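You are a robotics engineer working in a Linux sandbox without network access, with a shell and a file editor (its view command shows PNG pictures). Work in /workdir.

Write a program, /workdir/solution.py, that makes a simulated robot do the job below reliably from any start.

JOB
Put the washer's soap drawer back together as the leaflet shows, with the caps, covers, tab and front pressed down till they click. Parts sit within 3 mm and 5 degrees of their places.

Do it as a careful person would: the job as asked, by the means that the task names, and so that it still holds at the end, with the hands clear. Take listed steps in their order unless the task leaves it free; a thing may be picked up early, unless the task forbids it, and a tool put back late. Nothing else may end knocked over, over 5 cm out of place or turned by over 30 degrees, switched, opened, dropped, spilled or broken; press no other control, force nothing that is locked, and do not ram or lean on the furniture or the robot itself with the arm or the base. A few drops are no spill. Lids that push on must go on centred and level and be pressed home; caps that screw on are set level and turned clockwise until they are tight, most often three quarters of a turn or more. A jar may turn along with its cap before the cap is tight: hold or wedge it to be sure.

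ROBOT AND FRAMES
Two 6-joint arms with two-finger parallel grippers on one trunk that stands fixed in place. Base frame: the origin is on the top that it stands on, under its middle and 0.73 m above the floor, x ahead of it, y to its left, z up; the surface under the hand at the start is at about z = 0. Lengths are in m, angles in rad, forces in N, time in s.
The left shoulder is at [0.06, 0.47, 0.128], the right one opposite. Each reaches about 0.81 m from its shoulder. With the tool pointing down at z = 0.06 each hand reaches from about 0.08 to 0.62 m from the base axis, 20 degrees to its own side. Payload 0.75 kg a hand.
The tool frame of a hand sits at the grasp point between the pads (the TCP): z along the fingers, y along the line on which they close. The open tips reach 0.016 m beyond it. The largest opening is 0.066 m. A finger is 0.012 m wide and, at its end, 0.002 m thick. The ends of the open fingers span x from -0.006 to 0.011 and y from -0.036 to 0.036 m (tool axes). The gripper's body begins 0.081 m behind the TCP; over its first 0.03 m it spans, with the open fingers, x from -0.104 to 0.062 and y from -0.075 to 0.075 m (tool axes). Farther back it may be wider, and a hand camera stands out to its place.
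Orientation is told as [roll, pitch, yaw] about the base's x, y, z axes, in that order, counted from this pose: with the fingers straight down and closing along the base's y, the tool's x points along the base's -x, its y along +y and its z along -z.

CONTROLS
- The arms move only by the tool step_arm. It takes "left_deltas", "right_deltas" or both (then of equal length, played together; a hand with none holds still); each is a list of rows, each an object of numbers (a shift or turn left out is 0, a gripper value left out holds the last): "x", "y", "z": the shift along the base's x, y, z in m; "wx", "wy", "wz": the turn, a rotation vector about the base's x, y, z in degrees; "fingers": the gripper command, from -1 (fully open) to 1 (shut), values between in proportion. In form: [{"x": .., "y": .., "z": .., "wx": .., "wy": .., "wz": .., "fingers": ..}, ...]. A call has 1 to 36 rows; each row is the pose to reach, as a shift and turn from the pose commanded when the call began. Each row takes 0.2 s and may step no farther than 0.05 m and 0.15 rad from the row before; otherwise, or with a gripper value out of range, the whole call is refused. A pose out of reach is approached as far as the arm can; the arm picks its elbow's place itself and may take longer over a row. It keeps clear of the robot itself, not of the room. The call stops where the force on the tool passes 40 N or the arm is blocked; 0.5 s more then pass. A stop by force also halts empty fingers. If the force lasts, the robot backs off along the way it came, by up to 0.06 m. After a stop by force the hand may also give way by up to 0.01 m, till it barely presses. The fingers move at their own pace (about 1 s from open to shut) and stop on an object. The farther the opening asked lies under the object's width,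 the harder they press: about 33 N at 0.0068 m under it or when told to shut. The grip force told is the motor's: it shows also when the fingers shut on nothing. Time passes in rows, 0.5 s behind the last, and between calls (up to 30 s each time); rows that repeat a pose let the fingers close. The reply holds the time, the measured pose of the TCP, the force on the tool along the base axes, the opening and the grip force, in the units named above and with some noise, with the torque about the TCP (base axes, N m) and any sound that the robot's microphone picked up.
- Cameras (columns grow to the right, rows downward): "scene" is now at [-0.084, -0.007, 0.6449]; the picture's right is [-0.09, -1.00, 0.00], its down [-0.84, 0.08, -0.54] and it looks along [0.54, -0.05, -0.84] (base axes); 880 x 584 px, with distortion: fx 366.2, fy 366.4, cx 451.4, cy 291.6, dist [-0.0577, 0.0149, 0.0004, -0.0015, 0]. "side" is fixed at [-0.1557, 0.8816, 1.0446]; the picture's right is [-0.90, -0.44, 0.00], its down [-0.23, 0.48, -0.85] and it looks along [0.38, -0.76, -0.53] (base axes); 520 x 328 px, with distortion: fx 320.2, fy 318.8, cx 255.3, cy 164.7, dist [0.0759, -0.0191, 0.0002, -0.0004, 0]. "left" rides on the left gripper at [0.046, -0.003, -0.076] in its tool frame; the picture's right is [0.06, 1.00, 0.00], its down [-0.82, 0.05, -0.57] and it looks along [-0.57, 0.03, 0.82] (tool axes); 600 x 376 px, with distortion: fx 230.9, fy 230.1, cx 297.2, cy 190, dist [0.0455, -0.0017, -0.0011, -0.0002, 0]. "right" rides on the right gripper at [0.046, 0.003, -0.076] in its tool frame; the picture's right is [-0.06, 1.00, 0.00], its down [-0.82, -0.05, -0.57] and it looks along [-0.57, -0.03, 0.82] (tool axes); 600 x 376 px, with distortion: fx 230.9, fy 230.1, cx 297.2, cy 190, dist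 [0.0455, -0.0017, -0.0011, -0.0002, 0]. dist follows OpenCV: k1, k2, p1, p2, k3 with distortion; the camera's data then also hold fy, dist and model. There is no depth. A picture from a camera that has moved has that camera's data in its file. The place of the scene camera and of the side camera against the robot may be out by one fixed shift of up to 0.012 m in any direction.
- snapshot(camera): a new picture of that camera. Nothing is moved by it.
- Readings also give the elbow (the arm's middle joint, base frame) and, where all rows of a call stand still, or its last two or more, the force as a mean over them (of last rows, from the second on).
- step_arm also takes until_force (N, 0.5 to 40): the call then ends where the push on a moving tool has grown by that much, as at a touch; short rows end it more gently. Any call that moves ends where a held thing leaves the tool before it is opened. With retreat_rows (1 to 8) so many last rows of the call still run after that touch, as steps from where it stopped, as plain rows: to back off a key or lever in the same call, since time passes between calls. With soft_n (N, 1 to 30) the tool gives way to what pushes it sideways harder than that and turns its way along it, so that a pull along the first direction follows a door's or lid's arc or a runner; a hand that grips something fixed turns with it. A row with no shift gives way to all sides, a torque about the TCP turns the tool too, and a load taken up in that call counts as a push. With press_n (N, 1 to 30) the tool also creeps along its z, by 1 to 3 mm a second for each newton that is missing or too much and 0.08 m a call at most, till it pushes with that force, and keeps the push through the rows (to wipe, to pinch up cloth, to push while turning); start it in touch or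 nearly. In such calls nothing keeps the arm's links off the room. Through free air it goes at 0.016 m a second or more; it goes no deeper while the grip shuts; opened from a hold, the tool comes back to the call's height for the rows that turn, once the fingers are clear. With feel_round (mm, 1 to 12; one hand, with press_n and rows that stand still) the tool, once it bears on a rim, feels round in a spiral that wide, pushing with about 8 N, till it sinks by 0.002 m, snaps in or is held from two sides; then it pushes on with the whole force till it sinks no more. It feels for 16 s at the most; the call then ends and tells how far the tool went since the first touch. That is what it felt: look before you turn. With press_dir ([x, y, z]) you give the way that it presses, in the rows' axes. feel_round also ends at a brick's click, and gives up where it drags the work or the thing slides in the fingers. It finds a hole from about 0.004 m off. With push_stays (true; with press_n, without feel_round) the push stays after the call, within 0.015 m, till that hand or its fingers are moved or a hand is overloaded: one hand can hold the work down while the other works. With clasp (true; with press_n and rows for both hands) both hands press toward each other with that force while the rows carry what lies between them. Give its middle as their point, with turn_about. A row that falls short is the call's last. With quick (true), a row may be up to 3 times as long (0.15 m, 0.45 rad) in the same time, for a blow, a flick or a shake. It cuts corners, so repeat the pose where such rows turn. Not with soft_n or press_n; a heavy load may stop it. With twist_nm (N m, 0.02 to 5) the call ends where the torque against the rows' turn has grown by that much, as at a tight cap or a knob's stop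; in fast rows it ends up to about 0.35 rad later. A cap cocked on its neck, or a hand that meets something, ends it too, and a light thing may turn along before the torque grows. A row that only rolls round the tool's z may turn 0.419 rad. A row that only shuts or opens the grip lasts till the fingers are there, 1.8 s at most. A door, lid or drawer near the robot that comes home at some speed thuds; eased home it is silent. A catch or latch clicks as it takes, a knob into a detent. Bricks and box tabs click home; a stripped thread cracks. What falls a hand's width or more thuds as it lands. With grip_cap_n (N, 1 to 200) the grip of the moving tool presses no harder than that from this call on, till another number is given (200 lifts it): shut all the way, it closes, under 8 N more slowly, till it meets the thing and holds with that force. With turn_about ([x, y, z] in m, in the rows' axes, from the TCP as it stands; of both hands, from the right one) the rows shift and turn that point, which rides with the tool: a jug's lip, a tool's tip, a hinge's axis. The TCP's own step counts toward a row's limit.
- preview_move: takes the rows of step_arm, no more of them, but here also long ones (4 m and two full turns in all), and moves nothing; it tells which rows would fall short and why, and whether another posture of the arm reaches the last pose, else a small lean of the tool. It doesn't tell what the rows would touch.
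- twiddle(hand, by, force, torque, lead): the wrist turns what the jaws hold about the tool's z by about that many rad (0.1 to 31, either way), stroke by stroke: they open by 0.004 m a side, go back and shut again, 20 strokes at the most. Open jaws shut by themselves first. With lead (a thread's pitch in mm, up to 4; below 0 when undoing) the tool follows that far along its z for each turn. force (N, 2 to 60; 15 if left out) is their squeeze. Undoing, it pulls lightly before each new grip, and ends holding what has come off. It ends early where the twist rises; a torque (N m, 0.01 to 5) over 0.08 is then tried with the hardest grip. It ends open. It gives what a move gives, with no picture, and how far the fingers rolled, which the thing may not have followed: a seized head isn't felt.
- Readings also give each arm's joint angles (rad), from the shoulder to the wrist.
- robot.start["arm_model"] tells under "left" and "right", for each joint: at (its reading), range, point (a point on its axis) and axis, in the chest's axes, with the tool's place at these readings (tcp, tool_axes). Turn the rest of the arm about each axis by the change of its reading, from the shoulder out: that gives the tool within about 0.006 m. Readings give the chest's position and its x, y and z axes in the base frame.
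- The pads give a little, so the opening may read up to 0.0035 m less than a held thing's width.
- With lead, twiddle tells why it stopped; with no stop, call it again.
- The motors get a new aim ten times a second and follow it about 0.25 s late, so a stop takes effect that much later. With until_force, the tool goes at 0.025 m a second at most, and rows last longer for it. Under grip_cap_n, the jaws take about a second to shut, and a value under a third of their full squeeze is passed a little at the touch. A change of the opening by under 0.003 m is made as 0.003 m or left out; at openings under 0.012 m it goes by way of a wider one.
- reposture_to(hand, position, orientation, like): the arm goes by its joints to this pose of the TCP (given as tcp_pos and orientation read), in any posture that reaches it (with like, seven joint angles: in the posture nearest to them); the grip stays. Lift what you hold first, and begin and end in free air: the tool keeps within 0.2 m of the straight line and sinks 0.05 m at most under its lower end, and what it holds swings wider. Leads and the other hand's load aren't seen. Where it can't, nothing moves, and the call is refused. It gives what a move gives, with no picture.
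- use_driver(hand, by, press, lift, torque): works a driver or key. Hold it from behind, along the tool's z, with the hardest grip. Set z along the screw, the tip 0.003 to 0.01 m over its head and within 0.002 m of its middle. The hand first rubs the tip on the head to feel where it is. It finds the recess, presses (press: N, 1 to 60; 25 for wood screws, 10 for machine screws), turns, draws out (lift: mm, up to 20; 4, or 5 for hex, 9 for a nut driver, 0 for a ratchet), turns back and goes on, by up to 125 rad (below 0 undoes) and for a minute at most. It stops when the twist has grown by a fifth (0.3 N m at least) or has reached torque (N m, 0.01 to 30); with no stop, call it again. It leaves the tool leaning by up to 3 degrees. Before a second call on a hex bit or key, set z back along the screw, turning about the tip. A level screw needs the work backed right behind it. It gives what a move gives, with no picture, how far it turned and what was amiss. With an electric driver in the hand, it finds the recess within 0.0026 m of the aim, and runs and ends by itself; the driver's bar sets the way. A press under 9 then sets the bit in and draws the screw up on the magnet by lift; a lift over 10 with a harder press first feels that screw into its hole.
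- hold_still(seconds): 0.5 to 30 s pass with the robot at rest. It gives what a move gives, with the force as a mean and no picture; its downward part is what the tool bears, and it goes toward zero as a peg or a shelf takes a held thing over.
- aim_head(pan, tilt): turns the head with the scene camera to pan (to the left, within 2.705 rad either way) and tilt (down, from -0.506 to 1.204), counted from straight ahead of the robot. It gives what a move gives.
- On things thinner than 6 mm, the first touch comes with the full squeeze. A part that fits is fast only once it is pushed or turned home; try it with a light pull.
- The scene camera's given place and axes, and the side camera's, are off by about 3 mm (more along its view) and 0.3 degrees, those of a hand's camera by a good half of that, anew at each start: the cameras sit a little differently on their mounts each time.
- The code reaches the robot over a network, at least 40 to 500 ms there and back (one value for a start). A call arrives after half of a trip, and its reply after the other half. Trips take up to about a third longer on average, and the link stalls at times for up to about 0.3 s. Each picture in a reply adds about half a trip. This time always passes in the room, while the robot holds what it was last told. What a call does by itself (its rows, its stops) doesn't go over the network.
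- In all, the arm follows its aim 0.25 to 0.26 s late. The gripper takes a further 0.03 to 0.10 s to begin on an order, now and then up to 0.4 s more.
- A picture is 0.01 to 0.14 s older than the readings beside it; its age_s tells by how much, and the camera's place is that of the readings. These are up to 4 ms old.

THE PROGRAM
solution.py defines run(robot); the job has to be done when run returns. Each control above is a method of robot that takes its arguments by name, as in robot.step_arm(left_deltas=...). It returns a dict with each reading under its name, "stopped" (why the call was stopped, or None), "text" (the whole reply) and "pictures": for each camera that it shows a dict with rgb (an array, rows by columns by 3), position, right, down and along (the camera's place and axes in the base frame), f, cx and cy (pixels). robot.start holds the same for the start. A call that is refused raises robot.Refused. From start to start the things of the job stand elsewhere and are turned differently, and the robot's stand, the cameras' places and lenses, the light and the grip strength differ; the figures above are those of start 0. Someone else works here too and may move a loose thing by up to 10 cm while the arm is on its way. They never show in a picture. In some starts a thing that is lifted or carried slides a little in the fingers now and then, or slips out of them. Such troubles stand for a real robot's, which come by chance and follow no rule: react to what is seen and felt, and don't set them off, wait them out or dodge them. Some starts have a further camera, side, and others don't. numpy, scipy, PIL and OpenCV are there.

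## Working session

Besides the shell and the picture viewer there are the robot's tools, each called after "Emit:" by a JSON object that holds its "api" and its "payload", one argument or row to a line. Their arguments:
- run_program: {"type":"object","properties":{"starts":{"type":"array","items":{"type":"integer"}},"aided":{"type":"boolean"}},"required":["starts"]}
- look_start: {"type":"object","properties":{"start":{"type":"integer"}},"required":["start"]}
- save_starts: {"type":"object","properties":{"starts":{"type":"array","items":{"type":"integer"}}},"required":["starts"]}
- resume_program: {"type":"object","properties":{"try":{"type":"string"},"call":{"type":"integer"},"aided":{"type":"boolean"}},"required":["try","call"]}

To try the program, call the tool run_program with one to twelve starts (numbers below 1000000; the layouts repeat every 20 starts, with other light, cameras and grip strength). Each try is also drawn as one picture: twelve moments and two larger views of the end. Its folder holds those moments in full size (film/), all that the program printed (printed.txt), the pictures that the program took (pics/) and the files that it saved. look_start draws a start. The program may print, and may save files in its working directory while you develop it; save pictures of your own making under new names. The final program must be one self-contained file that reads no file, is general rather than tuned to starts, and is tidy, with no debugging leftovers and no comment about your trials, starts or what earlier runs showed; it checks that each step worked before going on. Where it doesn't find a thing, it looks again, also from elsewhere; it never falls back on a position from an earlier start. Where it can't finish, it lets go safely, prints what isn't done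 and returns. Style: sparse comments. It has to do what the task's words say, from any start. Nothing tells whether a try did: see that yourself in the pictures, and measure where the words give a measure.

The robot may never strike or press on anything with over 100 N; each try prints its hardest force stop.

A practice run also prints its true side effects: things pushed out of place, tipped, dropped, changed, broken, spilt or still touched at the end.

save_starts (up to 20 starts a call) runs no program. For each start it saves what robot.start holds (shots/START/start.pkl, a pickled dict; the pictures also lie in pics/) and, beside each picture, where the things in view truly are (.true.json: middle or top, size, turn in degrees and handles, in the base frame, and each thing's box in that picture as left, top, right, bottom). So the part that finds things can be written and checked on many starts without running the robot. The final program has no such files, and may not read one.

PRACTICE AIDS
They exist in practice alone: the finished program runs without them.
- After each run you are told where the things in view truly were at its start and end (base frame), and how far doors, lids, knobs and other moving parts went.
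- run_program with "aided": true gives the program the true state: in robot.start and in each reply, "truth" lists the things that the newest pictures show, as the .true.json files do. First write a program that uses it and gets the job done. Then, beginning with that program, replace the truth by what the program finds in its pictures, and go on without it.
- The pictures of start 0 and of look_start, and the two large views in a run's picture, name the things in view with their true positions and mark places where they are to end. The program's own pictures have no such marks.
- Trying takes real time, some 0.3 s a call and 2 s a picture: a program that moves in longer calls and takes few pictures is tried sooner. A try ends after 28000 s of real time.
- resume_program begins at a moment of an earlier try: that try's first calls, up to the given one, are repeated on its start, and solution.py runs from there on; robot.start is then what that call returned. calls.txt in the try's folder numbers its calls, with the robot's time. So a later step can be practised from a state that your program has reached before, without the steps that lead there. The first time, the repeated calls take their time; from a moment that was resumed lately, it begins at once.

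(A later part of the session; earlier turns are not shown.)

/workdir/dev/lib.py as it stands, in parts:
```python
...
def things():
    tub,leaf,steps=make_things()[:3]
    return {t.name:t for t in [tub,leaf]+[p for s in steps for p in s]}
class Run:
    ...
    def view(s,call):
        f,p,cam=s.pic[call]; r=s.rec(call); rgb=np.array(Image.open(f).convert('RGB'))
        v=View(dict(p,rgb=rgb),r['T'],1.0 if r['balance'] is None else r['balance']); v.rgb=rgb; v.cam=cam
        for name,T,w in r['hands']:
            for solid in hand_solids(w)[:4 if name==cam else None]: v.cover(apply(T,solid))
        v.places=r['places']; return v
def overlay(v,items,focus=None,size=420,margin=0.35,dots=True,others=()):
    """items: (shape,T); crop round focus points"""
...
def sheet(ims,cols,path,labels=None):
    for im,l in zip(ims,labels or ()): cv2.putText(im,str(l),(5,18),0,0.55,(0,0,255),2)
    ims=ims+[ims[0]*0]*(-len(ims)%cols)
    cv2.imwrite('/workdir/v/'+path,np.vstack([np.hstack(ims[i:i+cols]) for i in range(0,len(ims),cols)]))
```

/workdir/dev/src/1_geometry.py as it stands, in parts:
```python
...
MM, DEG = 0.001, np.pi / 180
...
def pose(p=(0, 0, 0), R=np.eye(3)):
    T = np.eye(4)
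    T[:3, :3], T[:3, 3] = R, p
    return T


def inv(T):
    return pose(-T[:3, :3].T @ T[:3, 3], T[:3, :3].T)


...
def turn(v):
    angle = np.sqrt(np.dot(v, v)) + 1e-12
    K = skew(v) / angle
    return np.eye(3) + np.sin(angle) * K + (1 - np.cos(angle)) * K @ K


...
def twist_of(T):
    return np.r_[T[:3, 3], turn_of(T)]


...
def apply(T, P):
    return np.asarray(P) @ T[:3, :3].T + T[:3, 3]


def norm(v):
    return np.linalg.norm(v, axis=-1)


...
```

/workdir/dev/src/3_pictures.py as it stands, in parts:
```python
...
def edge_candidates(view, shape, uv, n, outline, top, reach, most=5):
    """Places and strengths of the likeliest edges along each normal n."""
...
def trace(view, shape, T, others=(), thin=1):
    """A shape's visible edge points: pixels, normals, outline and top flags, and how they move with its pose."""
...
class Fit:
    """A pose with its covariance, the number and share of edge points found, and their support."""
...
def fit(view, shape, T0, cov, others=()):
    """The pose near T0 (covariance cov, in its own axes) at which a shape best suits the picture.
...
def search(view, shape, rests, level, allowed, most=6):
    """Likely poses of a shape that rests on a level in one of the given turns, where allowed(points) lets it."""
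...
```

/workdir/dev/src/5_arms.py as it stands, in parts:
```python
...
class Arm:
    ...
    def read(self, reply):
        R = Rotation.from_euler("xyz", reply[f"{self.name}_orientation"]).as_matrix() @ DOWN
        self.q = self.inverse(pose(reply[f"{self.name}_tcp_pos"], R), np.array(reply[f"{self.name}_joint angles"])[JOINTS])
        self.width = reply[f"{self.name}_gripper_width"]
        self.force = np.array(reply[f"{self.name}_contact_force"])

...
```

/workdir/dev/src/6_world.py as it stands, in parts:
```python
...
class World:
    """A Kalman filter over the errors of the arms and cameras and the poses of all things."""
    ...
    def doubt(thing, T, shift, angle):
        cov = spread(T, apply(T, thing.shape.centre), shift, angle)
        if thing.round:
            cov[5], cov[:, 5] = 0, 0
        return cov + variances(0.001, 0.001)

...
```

```bash
cd /workdir; cat dev/debug.py dev/lib.py dev/ov.py dev/sumry.py dev/t11.py; nproc; free -g
```

```text
# ======================================================== development only
import pickle, time, traceback, sys
np.set_printoptions(precision=1, suppress=True, linewidth=220)
LOG = dict(calls=[], views=[])
CFG = {}
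class Recorder:
    def __init__(s, robot): s.robot, s.start, s.Refused, s.truth, s.t = robot, robot.start, robot.Refused, {}, 0; s.note(robot.start)
    def note(s, r):
        s.t = r.get('t', s.t)
        if r.get('truth') and r.get('pictures'): s.truth = r['truth']
    def __getattr__(s, name):
        def call(**kw):
            r = getattr(s.robot, name)(**kw); s.note(r)
            LOG['calls'].append((name, kw, {k: ({c: {a: b for a, b in p.items() if a != 'rgb'} for c, p in v.items()} if k == 'pictures' else v) for k, v in r.items()}))
            extra = [l for l in r['text'].split('\n') if name != 'snapshot' and not l.startswith(('left_', 'right_', 'chest', 'head', 't:', 'stops so', 'truth')) and 'joints allow' not in l]
            if extra: say('  ROBOT', extra)
            return r
        return call
DBG = []
def say(*a):
    DBG.append(' '.join(map(str, (f'[{len(LOG["calls"])} {REC.t:.0f}s]', *a))))
    if CFG.get('replay'): print(DBG[-1])
    else: open('debug.txt', 'a').write(DBG[-1] + '\n')
KEY = {'tub': 'tub', 'leaflet': 'leaflet', 'liquid': 'cup', 'release': 'tab', 'front': 'panel', 'short': 'short', 'right': 'gate', 'left': 'gate'}
def truth_err(w, thing):
    tub = [t for t in REC.truth if 'tub' in t['name']]
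    c = [t for t in REC.truth if KEY.get(thing.name.split()[0], 'long' if 'cap' in thing.name else thing.name) in t['name']]
    if not c: return ''
    e = min((thing.middle() - t['centre'] for t in c), key=norm)
    return f'err {e * 1000}'
def rel(thing):
    if thing.host is None or thing.host.T is None or thing.T is None: return ''
    D = inv(thing.goal()) @ thing.place(); D = min(thing.spun(D), key=lambda T: norm(turn_of(T)))
    return f'seat {D[:3,3]*1000} {turn_of(D)/DEG}' if norm(D[:2, 3]) < 0.02 else f'at {thing.middle()*1000} up {thing.place()[2,2]:.2f} yaw {yaw_of(thing.place())/DEG:.0f}'
def wrap(cls, name, after=None, before=None):
    f = getattr(cls, name)
    def g(*a, **k):
        if before: before(*a, **k)
        r = f(*a, **k)
        if after: after(r, *a, **k)
        return r
    setattr(cls, name, g)
_fit = fit; FITS = []
def fit(*a, **k):
    r = _fit(*a, **k); FITS.append(r); return r
def after_track(r, w, eye, view, thing):
    a, b = FITS[0], FITS[-1]
    sd = np.sqrt(np.diag(w.P)[thing.span])
    say(' ', 'track', eye.name, thing.name, 'ok' if r else 'FAIL', f'{a.count}/{a.share:.2f}/{a.support:.0f} {b.count}/{b.share:.2f}/{b.support:.0f}', 'JUMP' if b.support > 1.1 * a.support + 1 else '', rel(thing) if thing.host else thing.middle() * 1000, truth_err(w, thing))
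    LOG['views'].append(dict(call=SNAP[0], cam=eye.name, T=view.T.copy(), thing=thing.name, ok=r, places={t.name: t.place() for t in w.things if t.T is not None}, hands=[(a.name, a.tool(), a.width) for a in w.arms], balance=eye.balance))
SNAP = [0]
def after_snap(r, w, eye): SNAP[0] = len(LOG['calls'])
wrap(World, 'track', after_track, lambda *a: FITS.clear()); wrap(World, 'snap', after_snap)
wrap(World, 'find', lambda r, w, eye, view, thing, within=None: r or say('  find FAILED', eye.name, thing.name))
def after_plan(m, p, thing):
    a, b = m.start @ inv(m.hold), m.goal @ inv(m.hold)
    say('PLAN', thing.name, m.arm.name, 'seat' if m.seats else 'table', 'held' if thing.holder else '', f'cost {lean(b)/DEG:.0f} pick yaw {m.arm.heading(a)[0]/DEG:.0f} lean {lean(a)/DEG:.0f}; goal yaw {m.arm.heading(b)[0]/DEG:.0f} lean {lean(b)/DEG:.0f} cpu {time.process_time():.0f}')
wrap(Planner, 'plan', after_plan)
def state(arm): return f'F {arm.force} w {arm.width*1000:.1f} ' + (rel(arm.held) if arm.held else f'tcp {arm.tool()[:3,3]*1000}')
def after_follow(r, arm, poses, width=None):
    T = arm.tool(); e = T[:3, 3] - poses[-1][:3, 3]
    say('    move', arm.name, len(poses), 'miss', e * 1000, f'{norm(turn_of(inv(T) @ poses[-1]))/DEG:.1f}deg', state(arm))
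wrap(Arm, 'follow', after_follow)
N0 = [0]
def mark(*a, **k): N0[0] = len(LOG['calls'])
wrap(Arm, 'settle', lambda r, arm, T, tol, point=PAD, way=None: say('    settle', arm.name, len(LOG['calls']) - N0[0], 'miss', (apply(arm.tool(), point) - apply(T, point)) * 1000, f'{norm(turn_of(inv(arm.tool()) @ T))/DEG:.1f}deg', state(arm)), mark)
wrap(Arm, 'slide', lambda r, arm, d, step=0: say('    slide', arm.name, d * 1000, state(arm)))
wrap(Arm, 'set_fingers', lambda r, arm, w: say('    fingers', arm.name, f'{w*1000:.0f} -> {arm.width*1000:.1f}'))
for n in ('pick', 'set_down', 'insert', 'press', 'inspect', 'confirm', 'put_away'):
    if hasattr(Job, n): wrap(Job, n, before=lambda j, thing, *a, n=n, **k: say(n.upper(), thing.name))
wrap(Job, 'overview', before=lambda j: say('OVERVIEW'))
wrap(World, 'accept', lambda r, w, t: say('HOME', t.name))
wrap(World, 'check_top', lambda r, w, v, t: say('NOTE top', t.top_known, f'{t.place()[2,2]:.1f}'))
wrap(Arm, 'press', lambda r, arm, most: say('    press', arm.name, len(LOG['calls']) - N0[0], [np.array(c[2][arm.name + '_contact_force']) for c in LOG['calls'][-3:-1] if c[0] == 'step_arm'], state(arm)), mark)
wrap(Trouble, '__init__', lambda r, s, *a: 'could not be brought' in a[0] or say('TROUBLE', *a))
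def main(job): job.run()
def only(job, names):
    job.survey()
    for thing in job.world.parts:
        if any(n in thing.name for n in names):
            try: job.fit_part(thing)
            except job.mishaps:
                say('GAVE UP', thing.name); print('GAVE UP', thing.name); job.finish()
    job.finish()
def run(robot):
    global REC, JOB
    REC = Recorder(robot); LOG['start'] = robot.start
    try:
        JOB = Job(REC); main(JOB)
    except Exception: say(traceback.format_exc()); print(traceback.format_exc()[-300:])
    finally:
        say('END cpu', time.process_time())
        if not CFG.get('replay'): pickle.dump(LOG, open('log.pkl', 'wb'))
# load current program + helpers to replay logged views
import sys,pickle,glob,json,os
exec(''.join(open(f).read() for f in sorted(glob.glob('/workdir/dev/src/[1-9]_*.py'))))
from PIL import Image
np.set_printoptions(precision=2,suppress=True,linewidth=200)
def things():
    tub,leaf,steps=make_things()[:3]
    return {t.name:t for t in [tub,leaf]+[p for s in steps for p in s]}
class Run:
    def __init__(s,name):
        s.dir='/workdir/runs/'+name; s.L=pickle.load(open(s.dir+'/log.pkl','rb')); s.calls=s.L['calls']
        files=sorted((f for f in glob.glob(s.dir+'/pics/*.png') if not os.path.basename(f).startswith('000')),key=lambda f:int(os.path.basename(f).split('_')[0]))
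        s.pic={}; k=0
        for i,c in enumerate(s.calls):
            for cam in c[2].get('pictures') or {}:
                assert cam in files[k],(i,cam,files[k]); s.pic[i+1]=(files[k],c[2]['pictures'][cam],cam); k+=1
    def rec(s,call): return [v for v in s.L['views'] if v['call']==call][-1]
    def view(s,call):
        f,p,cam=s.pic[call]; r=s.rec(call); rgb=np.array(Image.open(f).convert('RGB'))
        v=View(dict(p,rgb=rgb),r['T'],1.0 if r['balance'] is None else r['balance']); v.rgb=rgb; v.cam=cam
        for name,T,w in r['hands']:
            for solid in hand_solids(w)[:4 if name==cam else None]: v.cover(apply(T,solid))
        v.places=r['places']; return v
def overlay(v,items,focus=None,size=420,margin=0.35,dots=True,others=()):
    """items: (shape,T); crop round focus points"""
    uv=v.pixels(focus if focus is not None else apply(items[0][1],items[0][0].points)); lo,hi=uv.min(0),uv.max(0); c=(lo+hi)/2; h=max(hi-lo)*(0.5+margin); k=size/(2*h)
    M=np.array([[k,0,-k*(c[0]-h)],[0,k,-k*(c[1]-h)]]); im=cv2.warpAffine(v.rgb[...,::-1].copy(),M,(size,size),flags=cv2.INTER_CUBIC)
    for shape,T in items if dots else ():
        uv,n,o,t,J=trace(v,shape,T,[i for i in list(items)+list(others) if i[1] is not T])
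        if not len(uv): continue
        at,w=edge_candidates(v,shape,uv,n,o,t,3); hit=((abs(at)<1)&(w>0.1)).any(1)
        for p,g in zip(uv@M[:,:2].T+M[:,2],hit): cv2.circle(im,(int(p[0]*16),int(p[1]*16)),18,(0,255,0) if g else (0,0,255),-1,cv2.LINE_AA,4)
    return im if v.cam=='scene' else cv2.rotate(im,cv2.ROTATE_180)
def sheet(ims,cols,path,labels=None):
    for im,l in zip(ims,labels or ()): cv2.putText(im,str(l),(5,18),0,0.55,(0,0,255),2)
    ims=ims+[ims[0]*0]*(-len(ims)%cols)
    cv2.imwrite('/workdir/v/'+path,np.vstack([np.hstack(ims[i:i+cols]) for i in range(0,len(ims),cols)]))
# ov.py RUN_startS thing call[-] ... ('-' = no dots) -> v/ov.png
exec(open('/workdir/dev/lib.py').read())
Th=things(); ims=[]; labs=[]
for a in sys.argv[1:]:
    if 'start' in a: R=Run(a); continue
    if not a[0].isdigit(): name=[n for n in Th if a in n][0]; continue
    v=R.view(int(a.rstrip('-'))); items=[(Th[name].shape,v.places[name])]
    ims.append(overlay(v,items,dots=not a.endswith('-'),others=[(Th[n].shape,T) for n,T in v.places.items() if n!=name],size=400,margin=0.2)); labs.append(a)
sheet(ims,min(4,len(ims)),'ov.png',labs)
# compact summary of debug logs: sumry.py RUN [starts]
import sys,re,glob
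run=sys.argv[1]
for d in sorted(glob.glob(f'/workdir/runs/{run}_start*'),key=lambda s:int(s.split('start')[-1])):
    if len(sys.argv)>2 and d.split('start')[-1] not in sys.argv[2].split(','): continue
    out=[];last=None
    try: L=open(d+'/debug.txt').read().split('\n')
    except: continue
    for l in L:
        m=re.match(r'\[(\d+) (\d+)s\] +(.*)',l)
        if not m: continue
        n,t,s=m.groups()
        if s.startswith('PLAN'):
            p=re.match(r'PLAN (.*) (left|right) (seat|table) (?:held)? cost (\S+)',s)
            if 'held' not in s: continue
            s=f"{p[1].replace('long cap ','').replace(' ','_')}:{p[2][0].upper()}{p[3][0]}"+(f'({p[4]})' if float(p[4])>12 else '')
        elif s.startswith('ROBOT'):
            if 'hardest' in s and 'leant' not in s: continue
            s=s[7:-1].replace('heard: ','').replace("'",'').replace('the commanded pose is now the measured one','').replace('out of reach, approached as far as the arm can','OOR')[:75]
        elif s.startswith(('TROUBLE','GAVE','PUT_AWAY','PRESS','END','Traceback','NOTE')): s=s.replace('TROUBLE','!')[:60]
        elif 'FAILED' in s: s='nofind:'+s.split()[2]
        else: continue
        key=re.sub(r'[\d.]+','',s)[:30]
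        if key==last and not s.startswith(('(','snap')): out[-1]+='*'
        else: out.append(f'{n}:{s}')
        last=key
    print('==',d.split('/')[-1],t+'s',' | '.join(out))
# offline: find everything in the start picture, then plan
import sys,pickle,glob,time
exec(''.join(open(f).read() for f in sorted(glob.glob('/workdir/dev/src/[1-9]_*.py'))+['/workdir/dev/debug.py']))
import json
class Fake:
    Refused=Exception
    def __init__(s,n):
        s.start=pickle.load(open(f'/workdir/shots/{n}/start.pkl','rb'))
        s.tr=[x for x in json.load(open(f'/workdir/shots/{n}/pics/000_scene.true.json')).values() if isinstance(x,list)][0]
    def snapshot(s,camera): return dict(pictures={camera:s.start['pictures'][camera]},truth=s.tr,text='')
CFG["replay"]=1
for n in map(int,sys.argv[1].split(',')):
    print('START',n); REC=Recorder(Fake(n)); job=Job(REC); w=job.world; h=w.head
    w.find(h,w.snap(h),w.tub); view=w.snap(h)
    for thing in sorted(w.things[1:], key=lambda t: (t is not w.leaflet, not t.shape.hue)): w.find(h,view,thing)
    if len(sys.argv)>2:
      for a in w.arms: a.q=a.joints_for(a.rest,a.q)
      for t in w.parts:
        if t.T is None: continue
        for k in range(5):
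            try: m=job.planner.plan(t)
            except Trouble: break
            t.T=m.goal; t.top_known=True
            if m.seats:
                hov=shifted(m.goal,(t.travel+.01)*Z)@inv(m.hold); o=w.other(m.arm); q=m.arm.q; m.arm.q=m.arm.joints_for(hov,m.arm.at)
                V=job.planner.beside(o,apply(m.goal,(0,0,t.travel+.018)),(hov,m.goal@inv(m.hold))); m.arm.q=q
                print('   watcher',V and (V[-1][:3,3]*1000,round(o.heading(V[-1])[0]/DEG),round(lean(V[-1])/DEG)))
                break
    print('cpu',time.process_time())
2
               total        used        free      shared  buff/cache   available
Mem:               3           0           3           0           0           3
Swap:              0           0           0
```

```bash
cd /workdir; for s in 2 4 7 8; do echo == $s; grep -n "softener cover" runs/013_start$s/debug.txt | head -14 | cut -c1-200; done
```

```text
== 2
8:[4 8s]   track scene softener cover ok 172/0.95/49 172/0.95/49  at [414.3 147.8  21.1] up 1.00 yaw 0 err [ 9.3 10.8  0.1]
35:[19 81s]   track scene softener cover ok 173/0.95/50 174/0.97/50  at [412.8 141.9  21.1] up 1.00 yaw 0 err [7.8 4.9 0.1]
119:[89 221s]   track scene softener cover ok 171/0.95/50 173/0.95/50  at [412.4 139.1  21.5] up 1.00 yaw 0 err [7.4 2.1 0.5]
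203:[152 344s]   track scene softener cover ok 173/0.95/50 173/0.95/50  at [411.2 138.   21.7] up 1.00 yaw 0 err [6.2 1.  0.7]
211:[152 344s] INSPECT softener cover
214:[154 349s]   track left softener cover ok 210/1.00/60 210/1.00/61  at [403.3 136.7  17. ] up -1.00 yaw -52 err [-1.7 -0.3 -4. ]
215:[154 349s] TROUBLE no hand can bring the softener cover from where it is to its place
216:[154 349s] INSPECT softener cover
219:[156 353s]   track left softener cover ok 216/0.97/63 216/0.97/63  at [402.7 136.5  16.8] up -1.00 yaw -32 err [-2.3 -0.5 -4.2]
220:[156 353s] TROUBLE no hand can bring the softener cover from where it is to its place
221:[156 353s] INSPECT softener cover
224:[158 358s]   track left softener cover ok 216/0.97/62 216/0.97/62  at [402.8 136.5  16.8] up -1.00 yaw 32 err [-2.2 -0.5 -4.2]
225:[158 358s] TROUBLE no hand can bring the softener cover from where it is to its place
226:[158 358s] INSPECT softener cover
== 4
8:[4 8s]   track scene softener cover ok 171/0.94/50 171/0.94/50  at [398.3 139.4  20.9] up 1.00 yaw 0 err [-6.7  2.4 -0.1]
35:[19 75s]   track scene softener cover ok 177/0.96/52 177/0.96/51  at [402.3 136.6  22. ] up 1.00 yaw 0 err [-2.7 -0.4  1. ]
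119:[79 173s]   track scene softener cover ok 177/0.96/51 176/0.95/51  at [403.8 138.2  22.9] up 1.00 yaw -0 err [-1.2  1.2  1.9]
203:[143 292s]   track scene softener cover ok 176/0.95/51 176/0.95/51  at [403.9 138.   23.4] up 1.00 yaw -0 err [-1.1  1.   2.4]
211:[143 292s] INSPECT softener cover
214:[145 297s]   track left softener cover ok 211/1.00/59 211/1.00/59  at [397.5 135.5  16.3] up -1.00 yaw 46 err [-7.5 -1.5 -4.7]
215:[145 297s] TROUBLE no hand can bring the softener cover from where it is to its place
216:[145 297s] INSPECT softener cover
219:[147 300s]   track left softener cover ok 216/0.97/61 216/0.97/61  at [397.2 135.5  15.9] up -1.00 yaw 138 err [-7.8 -1.5 -5.1]
220:[147 300s] TROUBLE no hand can bring the softener cover from where it is to its place
221:[147 300s] INSPECT softener cover
224:[149 304s]   track left softener cover ok 216/0.97/60 216/0.97/60  at [397.  135.6  15.8] up -1.00 yaw -51 err [-8.  -1.4 -5.2]
225:[149 304s] TROUBLE no hand can bring the softener cover from where it is to its place
226:[149 304s] INSPECT softener cover
== 7
8:[4 8s]   track scene softener cover ok 173/0.94/51 173/0.94/51  at [402.7 136.5  21. ] up 1.00 yaw -0 err [-2.3 -0.5  0. ]
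35:[19 78s]   track scene softener cover ok 173/0.94/51 174/0.94/51  at [406.6 133.   22. ] up 1.00 yaw -0 err [ 1.6 -4.   1. ]
126:[95 215s]   track scene softener cover ok 175/0.95/51 175/0.95/51  at [407.4 133.6  22.6] up 1.00 yaw -0 err [ 2.4 -3.4  1.6]
209:[156 321s]   track scene softener cover ok 176/0.95/51 177/0.95/52  at [406.8 134.1  23. ] up 1.00 yaw -0 err [ 1.8 -2.9  2. ]
217:[156 321s] INSPECT softener cover
220:[158 326s]   track left softener cover ok 213/1.00/62 213/1.00/62  at [402.1 132.1  16. ] up -1.00 yaw 96 err [-2.9 -4.9 -5. ]
221:[158 326s] TROUBLE no hand can bring the softener cover from where it is to its place
222:[158 326s] INSPECT softener cover
225:[160 330s]   track left softener cover ok 216/0.98/63 216/0.98/63  at [401.8 132.3  15.5] up -1.00 yaw -55 err [-3.2 -4.7 -5.5]
226:[160 330s] TROUBLE no hand can bring the softener cover from where it is to its place
227:[160 330s] INSPECT softener cover
230:[162 334s]   track left softener cover ok 216/0.98/63 216/0.98/63  at [401.6 131.9  15.7] up -1.00 yaw -61 err [-3.4 -5.1 -5.3]
231:[162 334s] TROUBLE no hand can bring the softener cover from where it is to its place
232:[162 334s] INSPECT softener cover
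== 8
8:[4 8s]   track scene softener cover ok 177/0.96/51 177/0.96/51  at [402.3 124.5  19.9] up 1.00 yaw -0 err [ -2.7 -12.5  -1.1]
35:[19 76s]   track scene softener cover ok 177/0.95/52 179/0.96/52  at [405.8 132.5  21.5] up 1.00 yaw -0 err [ 0.8 -4.5  0.5]
126:[92 195s]   track scene softener cover ok 176/0.95/52 177/0.96/52  at [405.  135.7  22.1] up 1.00 yaw -0 err [ 0.  -1.3  1.1]
209:[155 300s]   track scene softener cover ok 176/0.95/53 176/0.95/53  at [404.1 136.7  22.4] up 1.00 yaw 0 err [-0.9 -0.3  1.4]
217:[155 300s] INSPECT softener cover
220:[157 305s]   track left softener cover ok 211/1.00/61 211/1.00/61  at [397.2 136.9  14.4] up -1.00 yaw 163 err [-7.8 -0.1 -6.6]
221:[157 305s] TROUBLE no hand can bring the softener cover from where it is to its place
222:[157 305s] INSPECT softener cover
225:[159 309s]   track left softener cover ok 216/0.97/63 216/0.97/63  at [397.  136.6  14.2] up -1.00 yaw -20 err [-8.  -0.4 -6.8]
226:[159 309s] TROUBLE no hand can bring the softener cover from where it is to its place
227:[159 309s] INSPECT softener cover
230:[161 313s]   track left softener cover ok 216/0.97/63 216/0.97/63  at [396.8 137.   14. ] up -1.00 yaw 113 err [-8.2 -0.  -7. ]
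231:[161 313s] TROUBLE no hand can bring the softener cover from where it is to its place
232:[161 313s] INSPECT softener cover
```

```bash
cd /workdir; sed -i 's/return {t.name:t for t in \[tub,leaf\]+\[p for s in steps for p in s\]}/return {t.name:t for t in [tub,leaf]+list(steps)}/' dev/lib.py; cat > dev/t20.py <<'E'
exec(open('/workdir/dev/lib.py').read())
Th=things(); ims=[]; labs=[]
for run,call in (('013_start2',154),('013_start4',145),('013_start7',158),('013_start8',157)):
    R=Run(run); v=R.view(call); th=Th['softener cover']; near=apply(v.places[th.name],th.shape.centre)
    others=[(Th[n].shape,T) for n,T in v.places.items() if n!=th.name]
    for rest in [*th.stands,*th.lies][:2]:
        best=Fit(None)
        for T in search(v,th.shape,[rest],0.005,lambda P: norm((P-near)[:,:2])<0.1):
            f=fit(v,th.shape,T,World.doubt(th,T,4,(6,6,5) if T[2,2]<.99 else (2,2,5)),others)
            if f.score>best.score: best=f
        uv,n,o,t,J=trace(v,th.shape,best.T,others); at,w=edge_candidates(v,th.shape,uv,n,o,t,3); hit=((abs(at)<1)&(w>0.1)).any(1)
        print(run,round(rest[2,2]),best.count,round(best.share,2),round(best.support,1),round(best.score,1),'inner',hit[~o].sum(),(~o).sum(),'outl',o.sum())
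        ims.append(overlay(v,[(th.shape,best.T)],size=400,margin=0.1))
sheet(ims,4,'ov.png')
E
python3 dev/t20.py
```

```text
013_start2 1 149 1.0 41.4 40.3 inner 23 65 outl 126
013_start2 -1 209 1.0 60.2 60.0 inner 0 0 outl 209
013_start4 1 145 0.98 40.2 39.5 inner 17 61 outl 131
013_start4 -1 211 1.0 58.8 58.5 inner 0 0 outl 211
013_start7 1 149 0.98 43.0 42.3 inner 19 60 outl 133
013_start7 -1 213 1.0 61.9 61.6 inner 0 0 outl 213
013_start8 1 150 0.98 42.1 41.8 inner 22 61 outl 131
013_start8 -1 211 1.0 60.3 59.5 inner 0 0 outl 211
```

View /workdir/v/ov.png

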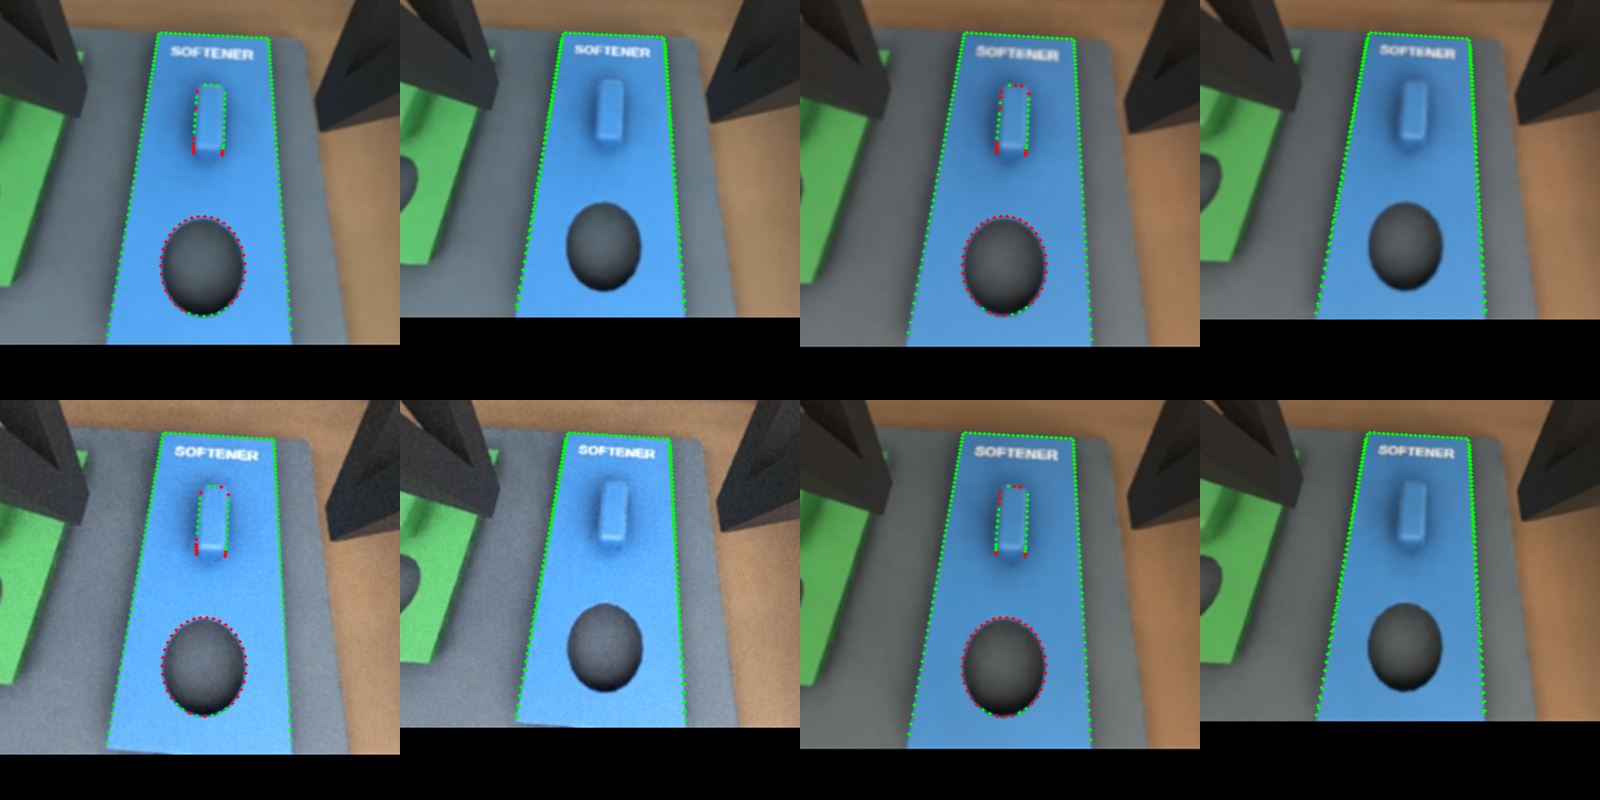

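```bash
cd /workdir; awk '/INSPECT front panel/{f=1} f' runs/013_start2/debug.txt | grep -v "track scene\|    move" | head -90 | cut -c1-190
```

```text
[522 1121s] INSPECT front panel
[524 1124s]   track right tub ok 162/0.96/45 162/0.96/45  [379.4 -72.3  28.3] err [ 3.4 -1.3 -0.7]
[524 1124s]   track right front panel ok 155/0.70/52 157/0.71/52  at [ 463.5 -323.3   43.5] up 0.94 yaw -1 err [18.5  5.7 -5.5]
[524 1124s] PLAN front panel right seat  cost 0 pick yaw 89 lean 20; goal yaw 89 lean 0 cpu 113
[526 1144s]   track right front panel ok 103/0.68/29 147/0.78/43 JUMP at [ 462.5 -322.7   42.7] up 0.95 yaw -1 err [17.5  6.3 -6.3]
[526 1144s] PICK front panel
[528 1149s]     settle right 1 miss [-0.1 -0.3 -0.9] 0.5deg F [-0.3  0.7  1.6] w 25.9 tcp [ 437.7 -322.5  101.6]
[529 1149s]   track right front panel FAIL 124/0.67/33 143/0.80/36  at [ 462.5 -322.7   42.7] up 0.95 yaw -1 err [17.5  6.3 -6.3]
[529 1149s] TROUBLE the front panel is gone
[530 1151s]     fingers right 32 -> 31.8
[531 1153s]     slide right [-15.3  -1.5  47.6] F [-0.4  0.7 -1.8] w 31.8 tcp [ 421.1 -325.4  139.1]
[531 1153s] INSPECT front panel
[533 1158s]   track right tub FAIL 45/1.00/12 44/1.00/12  [379.4 -72.3  28.3] err [ 3.4 -1.3 -0.7]
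[533 1158s]   track right front panel ok 175/0.78/53 176/0.79/53  at [ 460.8 -324.8   40.9] up 0.96 yaw -1 err [15.8  4.2 -8.1]
[533 1158s] PLAN front panel right seat  cost 0 pick yaw -91 lean 16; goal yaw -91 lean 0 cpu 130
[535 1180s]   track right front panel FAIL 99/0.67/31 103/0.68/32  at [ 460.8 -324.8   40.9] up 0.96 yaw -1 err [15.8  4.2 -8.1]
[535 1180s] OVERVIEW
[537 1186s] INSPECT front panel
[539 1197s]   track right tub ok 128/0.98/35 127/0.98/35  [379.4 -72.3  28.3] err [ 3.4 -1.3 -0.7]
[539 1197s]   track right front panel ok 155/0.72/50 154/0.72/50  at [ 466.  -342.5   39.1] up 0.93 yaw -1 err [ 21.  -13.5  -9.9]
[539 1197s] PLAN front panel right seat  cost 0 pick yaw 89 lean 22; goal yaw 89 lean 0 cpu 153
[541 1218s]   track right front panel ok 99/0.65/29 147/0.78/43 JUMP at [ 463.8 -341.9   39.9] up 0.94 yaw -1 err [ 18.8 -12.9  -9.1]
[541 1218s] PICK front panel
[544 1225s]     settle right 2 miss [-1.   0.3  0.5] 0.3deg F [-0.6  0.1  1.6] w 25.9 tcp [ 437.  -342.8   99.7]
[545 1225s]   track right front panel ok 138/0.76/34 131/0.70/34  at [ 463.  -342.1   41. ] up 0.95 yaw -1 err [ 18.  -13.1  -8. ]
[546 1227s]     slide right [  8.4   0.9 -21.8] F [-2.6 -0.3  2. ] w 26.2 tcp [ 445.5 -340.5   77.4]
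[548 1232s]     settle right 2 miss [-0.1 -1.4  0.2] 0.2deg F [-1.2 -0.1  0.3] w 25.9 tcp [ 445.3 -342.6   78.1]
[549 1234s]     fingers right 0 -> 18.2
[549 1234s] TROUBLE the hand missed the front panel
[550 1236s]     fingers right 24 -> 24.5
[551 1238s]     slide right [-16.1  -2.3  47.3] F [ 0.3  0.6 -2.1] w 24.5 tcp [ 429.7 -346.9  116.3]
[551 1238s] INSPECT front panel
[553 1244s]   track right tub FAIL 0/0.00/0 0/0.00/0  [379.4 -72.3  28.3] err [ 3.4 -1.3 -0.7]
[553 1244s]   track right front panel ok 152/0.81/48 153/0.81/48  at [ 474.5 -331.8   40.9] up 0.94 yaw -2 err [19.5 -0.8 -8.1]
[553 1244s] PLAN front panel right seat  cost 0 pick yaw -92 lean 21; goal yaw -91 lean 0 cpu 168
[555 1264s]   track right front panel ok 101/0.68/31 102/0.68/32  at [ 473.9 -331.6   41.1] up 0.94 yaw -2 err [18.9 -0.6 -7.9]
[555 1264s] PICK front panel
[557 1269s]     settle right 1 miss [-0.8 -0.9 -0.7] 0.4deg F [-1.3  0.5  0.8] w 25.9 tcp [ 445.8 -335.4   99.1]
[558 1269s]   track right front panel ok 95/0.70/26 102/0.69/28  at [ 473.7 -331.6   41.5] up 0.94 yaw -2 err [18.7 -0.6 -7.5]
[559 1271s]     slide right [  9.    1.7 -20.9] F [ 0.7 -0.3  0.5] w 25.9 tcp [ 454.6 -333.2   78.6]
[559 1271s]     settle right 0 miss [-0.2  1.1  1. ] 0.6deg F [ 0.7 -0.3  0.5] w 25.9 tcp [ 454.6 -333.2   78.6]
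[560 1273s]     fingers right 0 -> 19.2
[560 1273s] TROUBLE the hand missed the front panel
[561 1275s]     fingers right 25 -> 25.5
[562 1277s]     slide right [-17.5  -0.6  46.8] F [ 0.6  0.7 -1.5] w 25.5 tcp [ 436.  -337.8  113.1]
[562 1277s] INSPECT front panel
[564 1282s]   track right tub FAIL 0/0.00/0 0/0.00/0  [379.3 -72.2  28.3] err [ 3.3 -1.2 -0.7]
[564 1282s]   track right front panel ok 156/0.76/47 155/0.76/47  at [ 480.5 -273.9   43.9] up 0.95 yaw -2 err [18.5 58.1 -5.1]
[564 1282s] PLAN front panel right seat  cost 0 pick yaw 88 lean 19; goal yaw 89 lean 0 cpu 185
[566 1305s]   track right front panel FAIL 128/0.67/36 90/0.47/30  at [ 480.5 -273.9   43.9] up 0.95 yaw -2 err [18.5 58.1 -5.1]
[566 1305s] OVERVIEW
[568 1311s] INSPECT front panel
[570 1321s]   track right tub FAIL 92/1.00/26 92/1.00/26  [379.3 -72.2  28.3] err [ 3.3 -1.2 -0.7]
[570 1321s]   track right front panel ok 159/0.73/52 158/0.73/52  at [ 481.  -329.7   41.5] up 0.93 yaw -2 err [19.   2.3 -7.5]
[570 1321s] PLAN front panel right seat  cost 24 pick yaw 84 lean 29; goal yaw 89 lean 24 cpu 207
[572 1342s]   track right front panel FAIL 142/0.66/44 149/0.70/47  at [ 481.  -329.7   41.5] up 0.93 yaw -2 err [19.   2.3 -7.5]
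[572 1342s] OVERVIEW
[574 1348s] INSPECT front panel
[576 1359s]   track right tub FAIL 107/1.00/30 107/1.00/30  [379.3 -72.2  28.3] err [ 3.3 -1.2 -0.7]
[576 1359s]   track right front panel ok 137/0.72/46 139/0.74/46  at [ 482.6 -307.9   43.7] up 0.92 yaw -1 err [20.6 24.1 -5.3]
[576 1359s] PLAN front panel right seat  cost 16 pick yaw 92 lean 30; goal yaw 89 lean 16 cpu 231
[578 1381s]   track right front panel ok 141/0.74/35 147/0.78/37  at [ 482.3 -307.6   44. ] up 0.93 yaw -1 err [20.3 24.4 -5. ]
[578 1381s] PICK front panel
[581 1388s]     settle right 2 miss [ 0.6 -0.7 -0.3] 0.2deg F [-0.7 -0.3  1.3] w 25.5 tcp [ 454.6 -318.7  100.7]
[582 1388s]   track right front panel FAIL 86/0.58/21 103/0.60/25 JUMP at [ 482.3 -307.6   44. ] up 0.93 yaw -1 err [21.3 24.4 -5. ]
[582 1388s] TROUBLE the front panel is gone
[583 1390s]     fingers right 32 -> 31.5
[584 1393s]     slide right [-18.  -16.2  43.7] F [ 0.6  0.6 -0.4] w 31.5 tcp [ 433.8 -331.2  135.5]
[584 1393s] INSPECT front panel
[586 1398s]   track right tub FAIL 53/0.98/15 53/0.98/15  [379.3 -72.2  28.3] err [ 3.3 -1.2 -0.7]
[586 1398s]   track right front panel ok 161/0.75/49 166/0.76/50  at [ 470.  -354.6   39.1] up 0.93 yaw 178 err [  9.  -22.6  -9.9]
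[586 1398s] PLAN front panel right seat  cost 0 pick yaw -92 lean 22; goal yaw 89 lean 0 cpu 248
[588 1421s]   track right front panel ok 134/0.72/40 144/0.77/44  at [ 470.6 -354.7   38.8] up 0.93 yaw 178 err [  9.6 -22.7 -10.2]
[588 1421s] PICK front panel
[592 1431s]     settle right 3 miss [0.4 0.4 1.5] 0.3deg F [-1.2 -0.7  0.4] w 25.5 tcp [ 451.  -358.8  101.7]
[593 1431s]   track right front panel ok 139/0.75/40 142/0.79/40  at [ 470.6 -354.7   39. ] up 0.92 yaw 178 err [  9.6 -22.7 -10. ]
[594 1434s]     slide right [  8.6   0.7 -23.4] F [-1.9  0.7  4. ] w 25.9 tcp [ 460.7 -357.5   81.4]
[595 1436s]     settle right 1 miss [0.5 0.6 0.7] 0.3deg F [-3.6 -0.3  5.8] w 26.6 tcp [ 460.  -357.9   78.9]
[596 1438s]     fingers right 0 -> 22.7
[596 1438s] TROUBLE the hand missed the front panel
[597 1440s]     fingers right 29 -> 29.0
[598 1442s]     slide right [-19.2  -1.3  46.1] F [-0.9 -0.2 -1.4] w 29.0 tcp [ 439.6 -364.7  111.5]
[598 1442s] INSPECT front panel
[600 1447s]   track right tub FAIL 0/0.00/0 0/0.00/0  [379.3 -72.2  28.3] err [ 3.3 -1.2 -0.7]
[600 1447s]   track right front panel ok 166/0.77/46 164/0.76/46  at [ 493.5 -239.    44.5] up 0.95 yaw -4 err [26.5 93.  -4.5]
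[600 1447s] PLAN front panel right seat  cost 0 pick yaw 86 lean 18; goal yaw 89 lean 0 cpu 265
[602 1470s]   track right front panel FAIL 38/0.25/13 100/0.50/28 JUMP at [ 493.5 -239.    44.5] up 0.95 yaw -4 err [26.5 93.  -4.5]
[602 1470s] OVERVIEW
[604 1476s] INSPECT front panel
[606 1486s]   track right tub FAIL 87/1.00/25 87/1.00/25  [379.3 -72.2  28.3] err [ 3.3 -1.2 -0.7]
```

```bash
cd /workdir; cat > dev/t21.py <<'E'
exec(open('/workdir/dev/lib.py').read())
R=Run(sys.argv[1]); ims=[]
for c in map(int,sys.argv[2:]):
    f,p,cam=R.pic[c]; im=cv2.imread(f); ims.append(cv2.resize(cv2.rotate(im,cv2.ROTATE_180) if cam!='scene' else im,(780,489),interpolation=cv2.INTER_CUBIC))
sheet(ims,2,'ov.png',sys.argv[2:])
E
python3 dev/t21.py 013_start2 524 526 529 533 535 539; grep -h -i -A12 '"front' shots/2/pics/000_scene.true.json | tr -d ' \n' | cut -c1-600
```

```text
(no output)
```

View /workdir/v/ov.png

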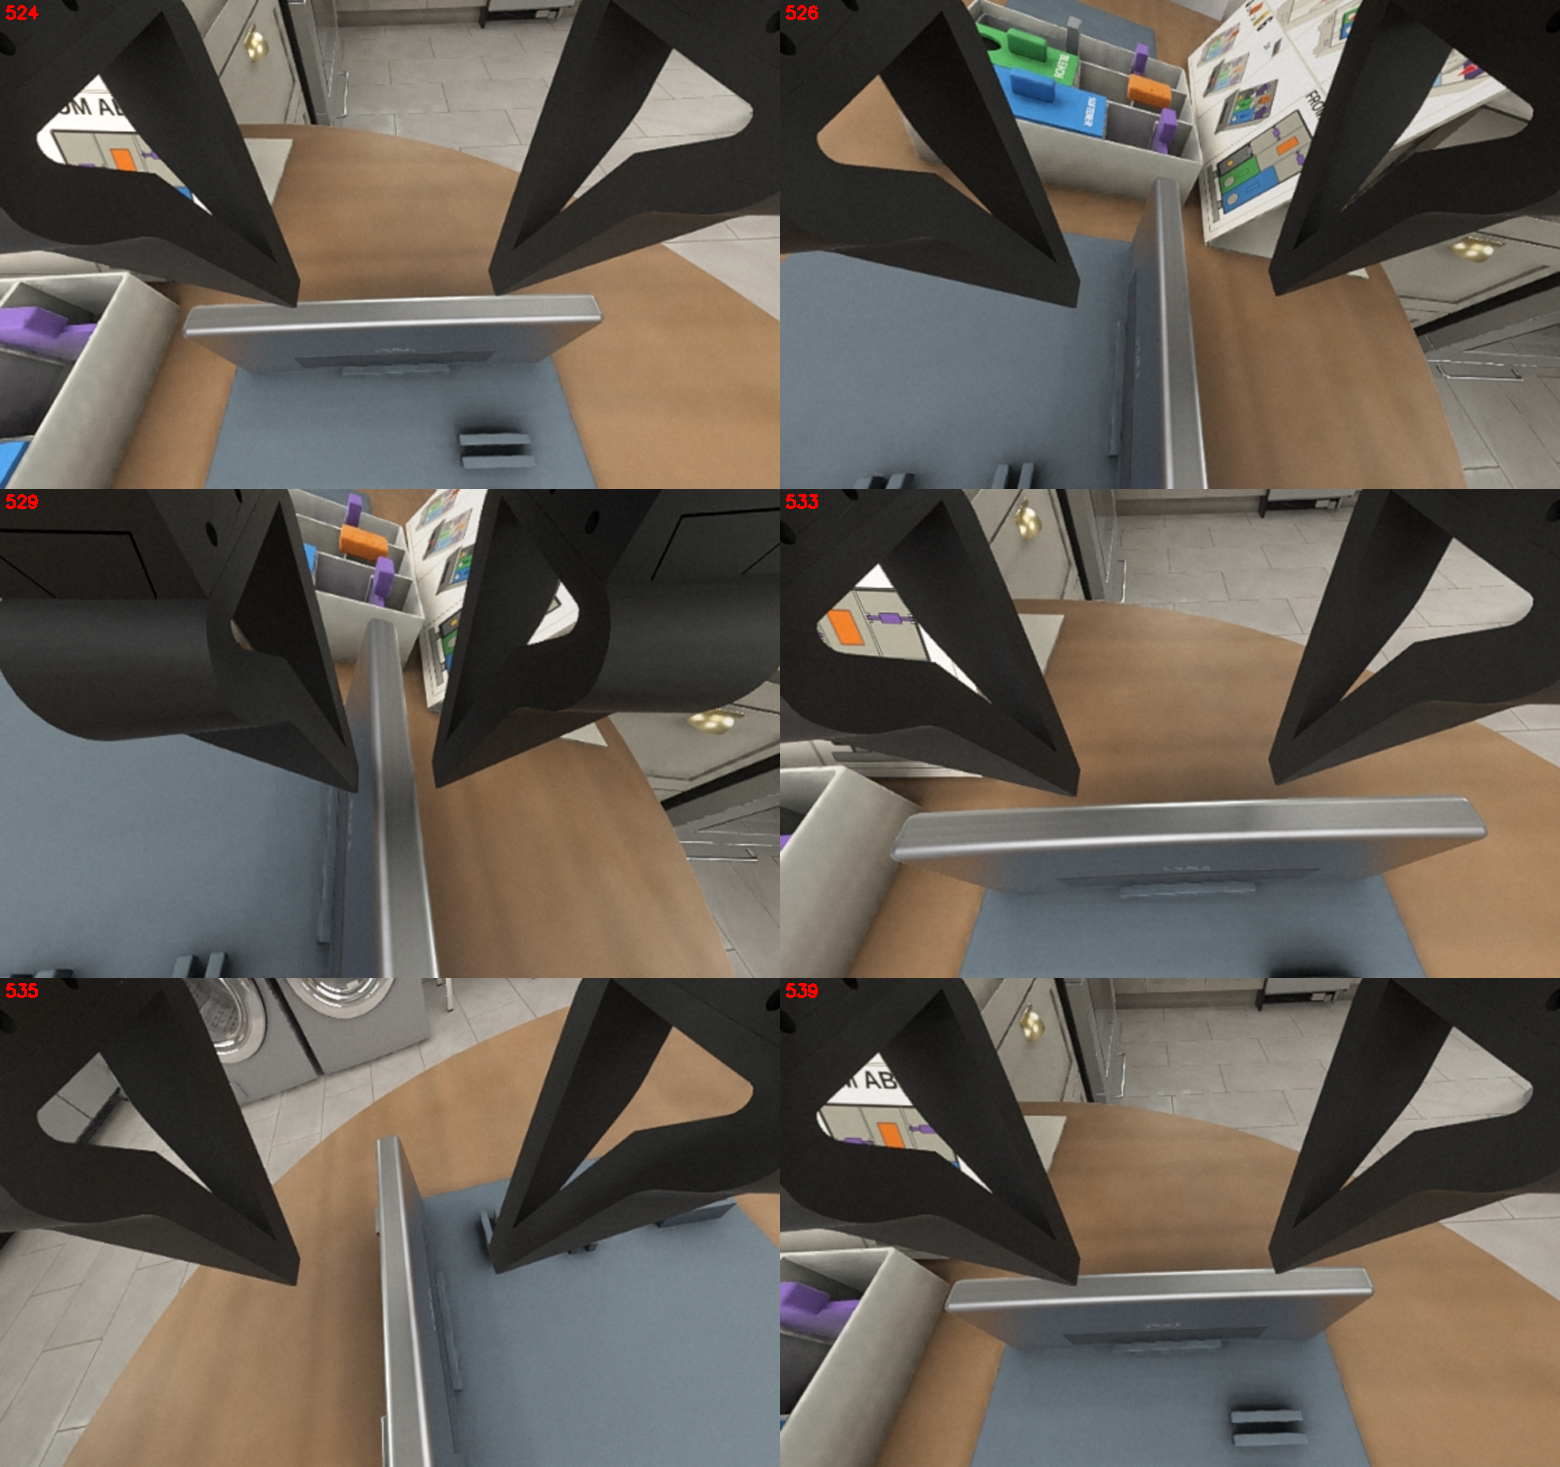

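```bash
cd /workdir; python3 - <<'E'
import json
for n in range(20):
    d=json.load(open(f'shots/{n}/pics/000_scene.true.json')); L=[x for x in d.values() if isinstance(x,list)][0]
    if n==0: print([t['name'] for t in L])
    for t in L:
        if 'panel' in t['name']: print(n,{k:v for k,v in t.items() if k not in('name','box')})
E
ls runs
```

```text
['soap drawer tub', 'flow gate', 'flow gate', 'liquid soap cup', 'long siphon cap', 'bleach cover', 'long siphon cap', 'softener cover', 'short siphon cap', 'release tab', 'drawer front panel', 'ribbed drying mat', 'small drying mat', 'soap drawer leaflet']
0 {'centre': [0.539, -0.375, 0.013], 'size': [0.2, 0.025, 0.082], 'yaw': -91.0, 'tilt': 90, 'foot_top_z': [0.0, 0.025]}
1 {'centre': [0.447, -0.305, 0.049], 'size': [0.2, 0.025, 0.082], 'yaw': -81.0, 'tilt': 0, 'foot_top_z': [0.008, 0.09]}
2 {'centre': [0.454, -0.325, 0.049], 'size': [0.2, 0.025, 0.082], 'yaw': -90.0, 'tilt': 0, 'foot_top_z': [0.008, 0.09]}
3 {'centre': [0.456, -0.325, 0.049], 'size': [0.2, 0.025, 0.082], 'yaw': -91.0, 'tilt': 0, 'foot_top_z': [0.008, 0.09]}
4 {'centre': [0.454, -0.325, 0.049], 'size': [0.2, 0.025, 0.082], 'yaw': -90.0, 'tilt': 0, 'foot_top_z': [0.008, 0.09]}
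5 {'centre': [0.426, -0.328, 0.049], 'size': [0.2, 0.025, 0.082], 'yaw': -84.0, 'tilt': 0, 'foot_top_z': [0.008, 0.09]}
6 {'centre': [0.456, -0.316, 0.049], 'size': [0.2, 0.025, 0.082], 'yaw': -86.0, 'tilt': 0, 'foot_top_z': [0.008, 0.09]}
7 {'centre': [0.454, -0.325, 0.049], 'size': [0.2, 0.025, 0.082], 'yaw': -90.0, 'tilt': 0, 'foot_top_z': [0.008, 0.09]}
8 {'centre': [0.519, -0.277, 0.036], 'size': [0.2, 0.025, 0.082], 'yaw': 105.0, 'tilt': 62, 'foot_top_z': [0.0, 0.072]}
9 {'centre': [0.454, -0.325, 0.049], 'size': [0.2, 0.025, 0.082], 'yaw': -90.0, 'tilt': 0, 'foot_top_z': [0.008, 0.09]}
10 {'centre': [0.452, -0.289, 0.049], 'size': [0.2, 0.025, 0.082], 'yaw': -89.0, 'tilt': 0, 'foot_top_z': [0.008, 0.09]}
11 {'centre': [0.449, -0.308, 0.049], 'size': [0.2, 0.025, 0.082], 'yaw': -86.0, 'tilt': 0, 'foot_top_z': [0.008, 0.09]}
12 {'centre': [0.454, -0.325, 0.049], 'size': [0.2, 0.025, 0.082], 'yaw': -90.0, 'tilt': 0, 'foot_top_z': [0.008, 0.09]}
13 {'centre': [0.454, -0.325, 0.049], 'size': [0.2, 0.025, 0.082], 'yaw': -90.0, 'tilt': 0, 'foot_top_z': [0.008, 0.09]}
14 {'centre': [0.454, -0.325, 0.049], 'size': [0.2, 0.025, 0.082], 'yaw': -90.0, 'tilt': 0, 'foot_top_z': [0.008, 0.09]}
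15 {'centre': [0.449, -0.302, 0.049], 'size': [0.2, 0.025, 0.082], 'yaw': -82.0, 'tilt': 0, 'foot_top_z': [0.008, 0.09]}
16 {'centre': [0.454, -0.325, 0.049], 'size': [0.2, 0.025, 0.082], 'yaw': -90.0, 'tilt': 0, 'foot_top_z': [0.008, 0.09]}
17 {'centre': [0.454, -0.325, 0.049], 'size': [0.2, 0.025, 0.082], 'yaw': -90.0, 'tilt': 0, 'foot_top_z': [0.008, 0.09]}
18 {'centre': [0.454, -0.325, 0.049], 'size': [0.2, 0.025, 0.082], 'yaw': -90.0, 'tilt': 0, 'foot_top_z': [0.008, 0.09]}
19 {'centre': [0.452, -0.327, 0.049], 'size': [0.2, 0.025, 0.082], 'yaw': -87.0, 'tilt': 0, 'foot_top_z': [0.008, 0.09]}
002_start2
003_start3
004_start3
005_start12
005_start3
005_start7
006_start3
006_start7
007_start3
007_start7
008_start3
009_start3
010_start3
010_start7
011_start7
012_start1
012_start3
012_start7
013_start2
013_start4
013_start7
013_start8
```

```bash
cd /workdir; cat > dev/t22.py <<'E'
exec(open('/workdir/dev/lib.py').read())
Th=things(); ims=[]; labs=[]; th=Th['front panel']
for a in sys.argv[1:]:
    if 'start' in a: R=Run(a); continue
    call=int(a); v=R.view(call); tr=[t for t in R.calls[call-1][2]['truth'] if 'panel' in t['name']][0]
    tub=[t for c in R.calls[:call] if c[0]=='snapshot' for t in c[2].get('truth') or [] if 'tub' in t['name']][-1]
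    off=(v.places['tub'][:3,3]-tub['centre'])*(1,1,0)
    others=[(Th[n].shape,T) for n,T in v.places.items() if n!=th.name]
    Rr=turn((tr['yaw']+90)*DEG*Z); T=pose(np.array(tr['centre'])+off-Rr@th.shape.centre,Rr)
    f=fit(v,th.shape,T,World.doubt(th,T,(4,4,1),(.3,.3,2)),others)
    print(call,f.count,round(f.share,2),round(f.support,1),twist_of(inv(T)@f.T)*np.r_[[1000]*3,[1/DEG]*3],tr['tilt'])
    ims.append(overlay(v,[(th.shape,f.T)],size=520,margin=0.03,others=others)); labs.append(a)
sheet(ims,3,'ov.png',labs)
E
python3 dev/t22.py 013_start2 524 526 529 533 535 537
```

```text
524 194 0.72 50.0 [-2.14 -0.29  0.4   0.03 -0.05 -1.  ] 0
526 152 0.74 35.7 [-2.01  1.9   0.18  0.06  0.11 -0.87] 0
529 113 0.76 25.6 [-2.58  2.38  0.46  0.07  0.23 -0.89] 0
533 201 0.69 47.6 [-2.59  0.07  0.02  0.07  0.11 -0.94] 0
535 165 0.68 41.6 [-3.85 -0.61 -0.12  0.01  0.34 -0.87] 0
537 255 0.93 63.6 [-1.32 -0.53 -0.03  0.05  0.13 -0.8 ] 0
```

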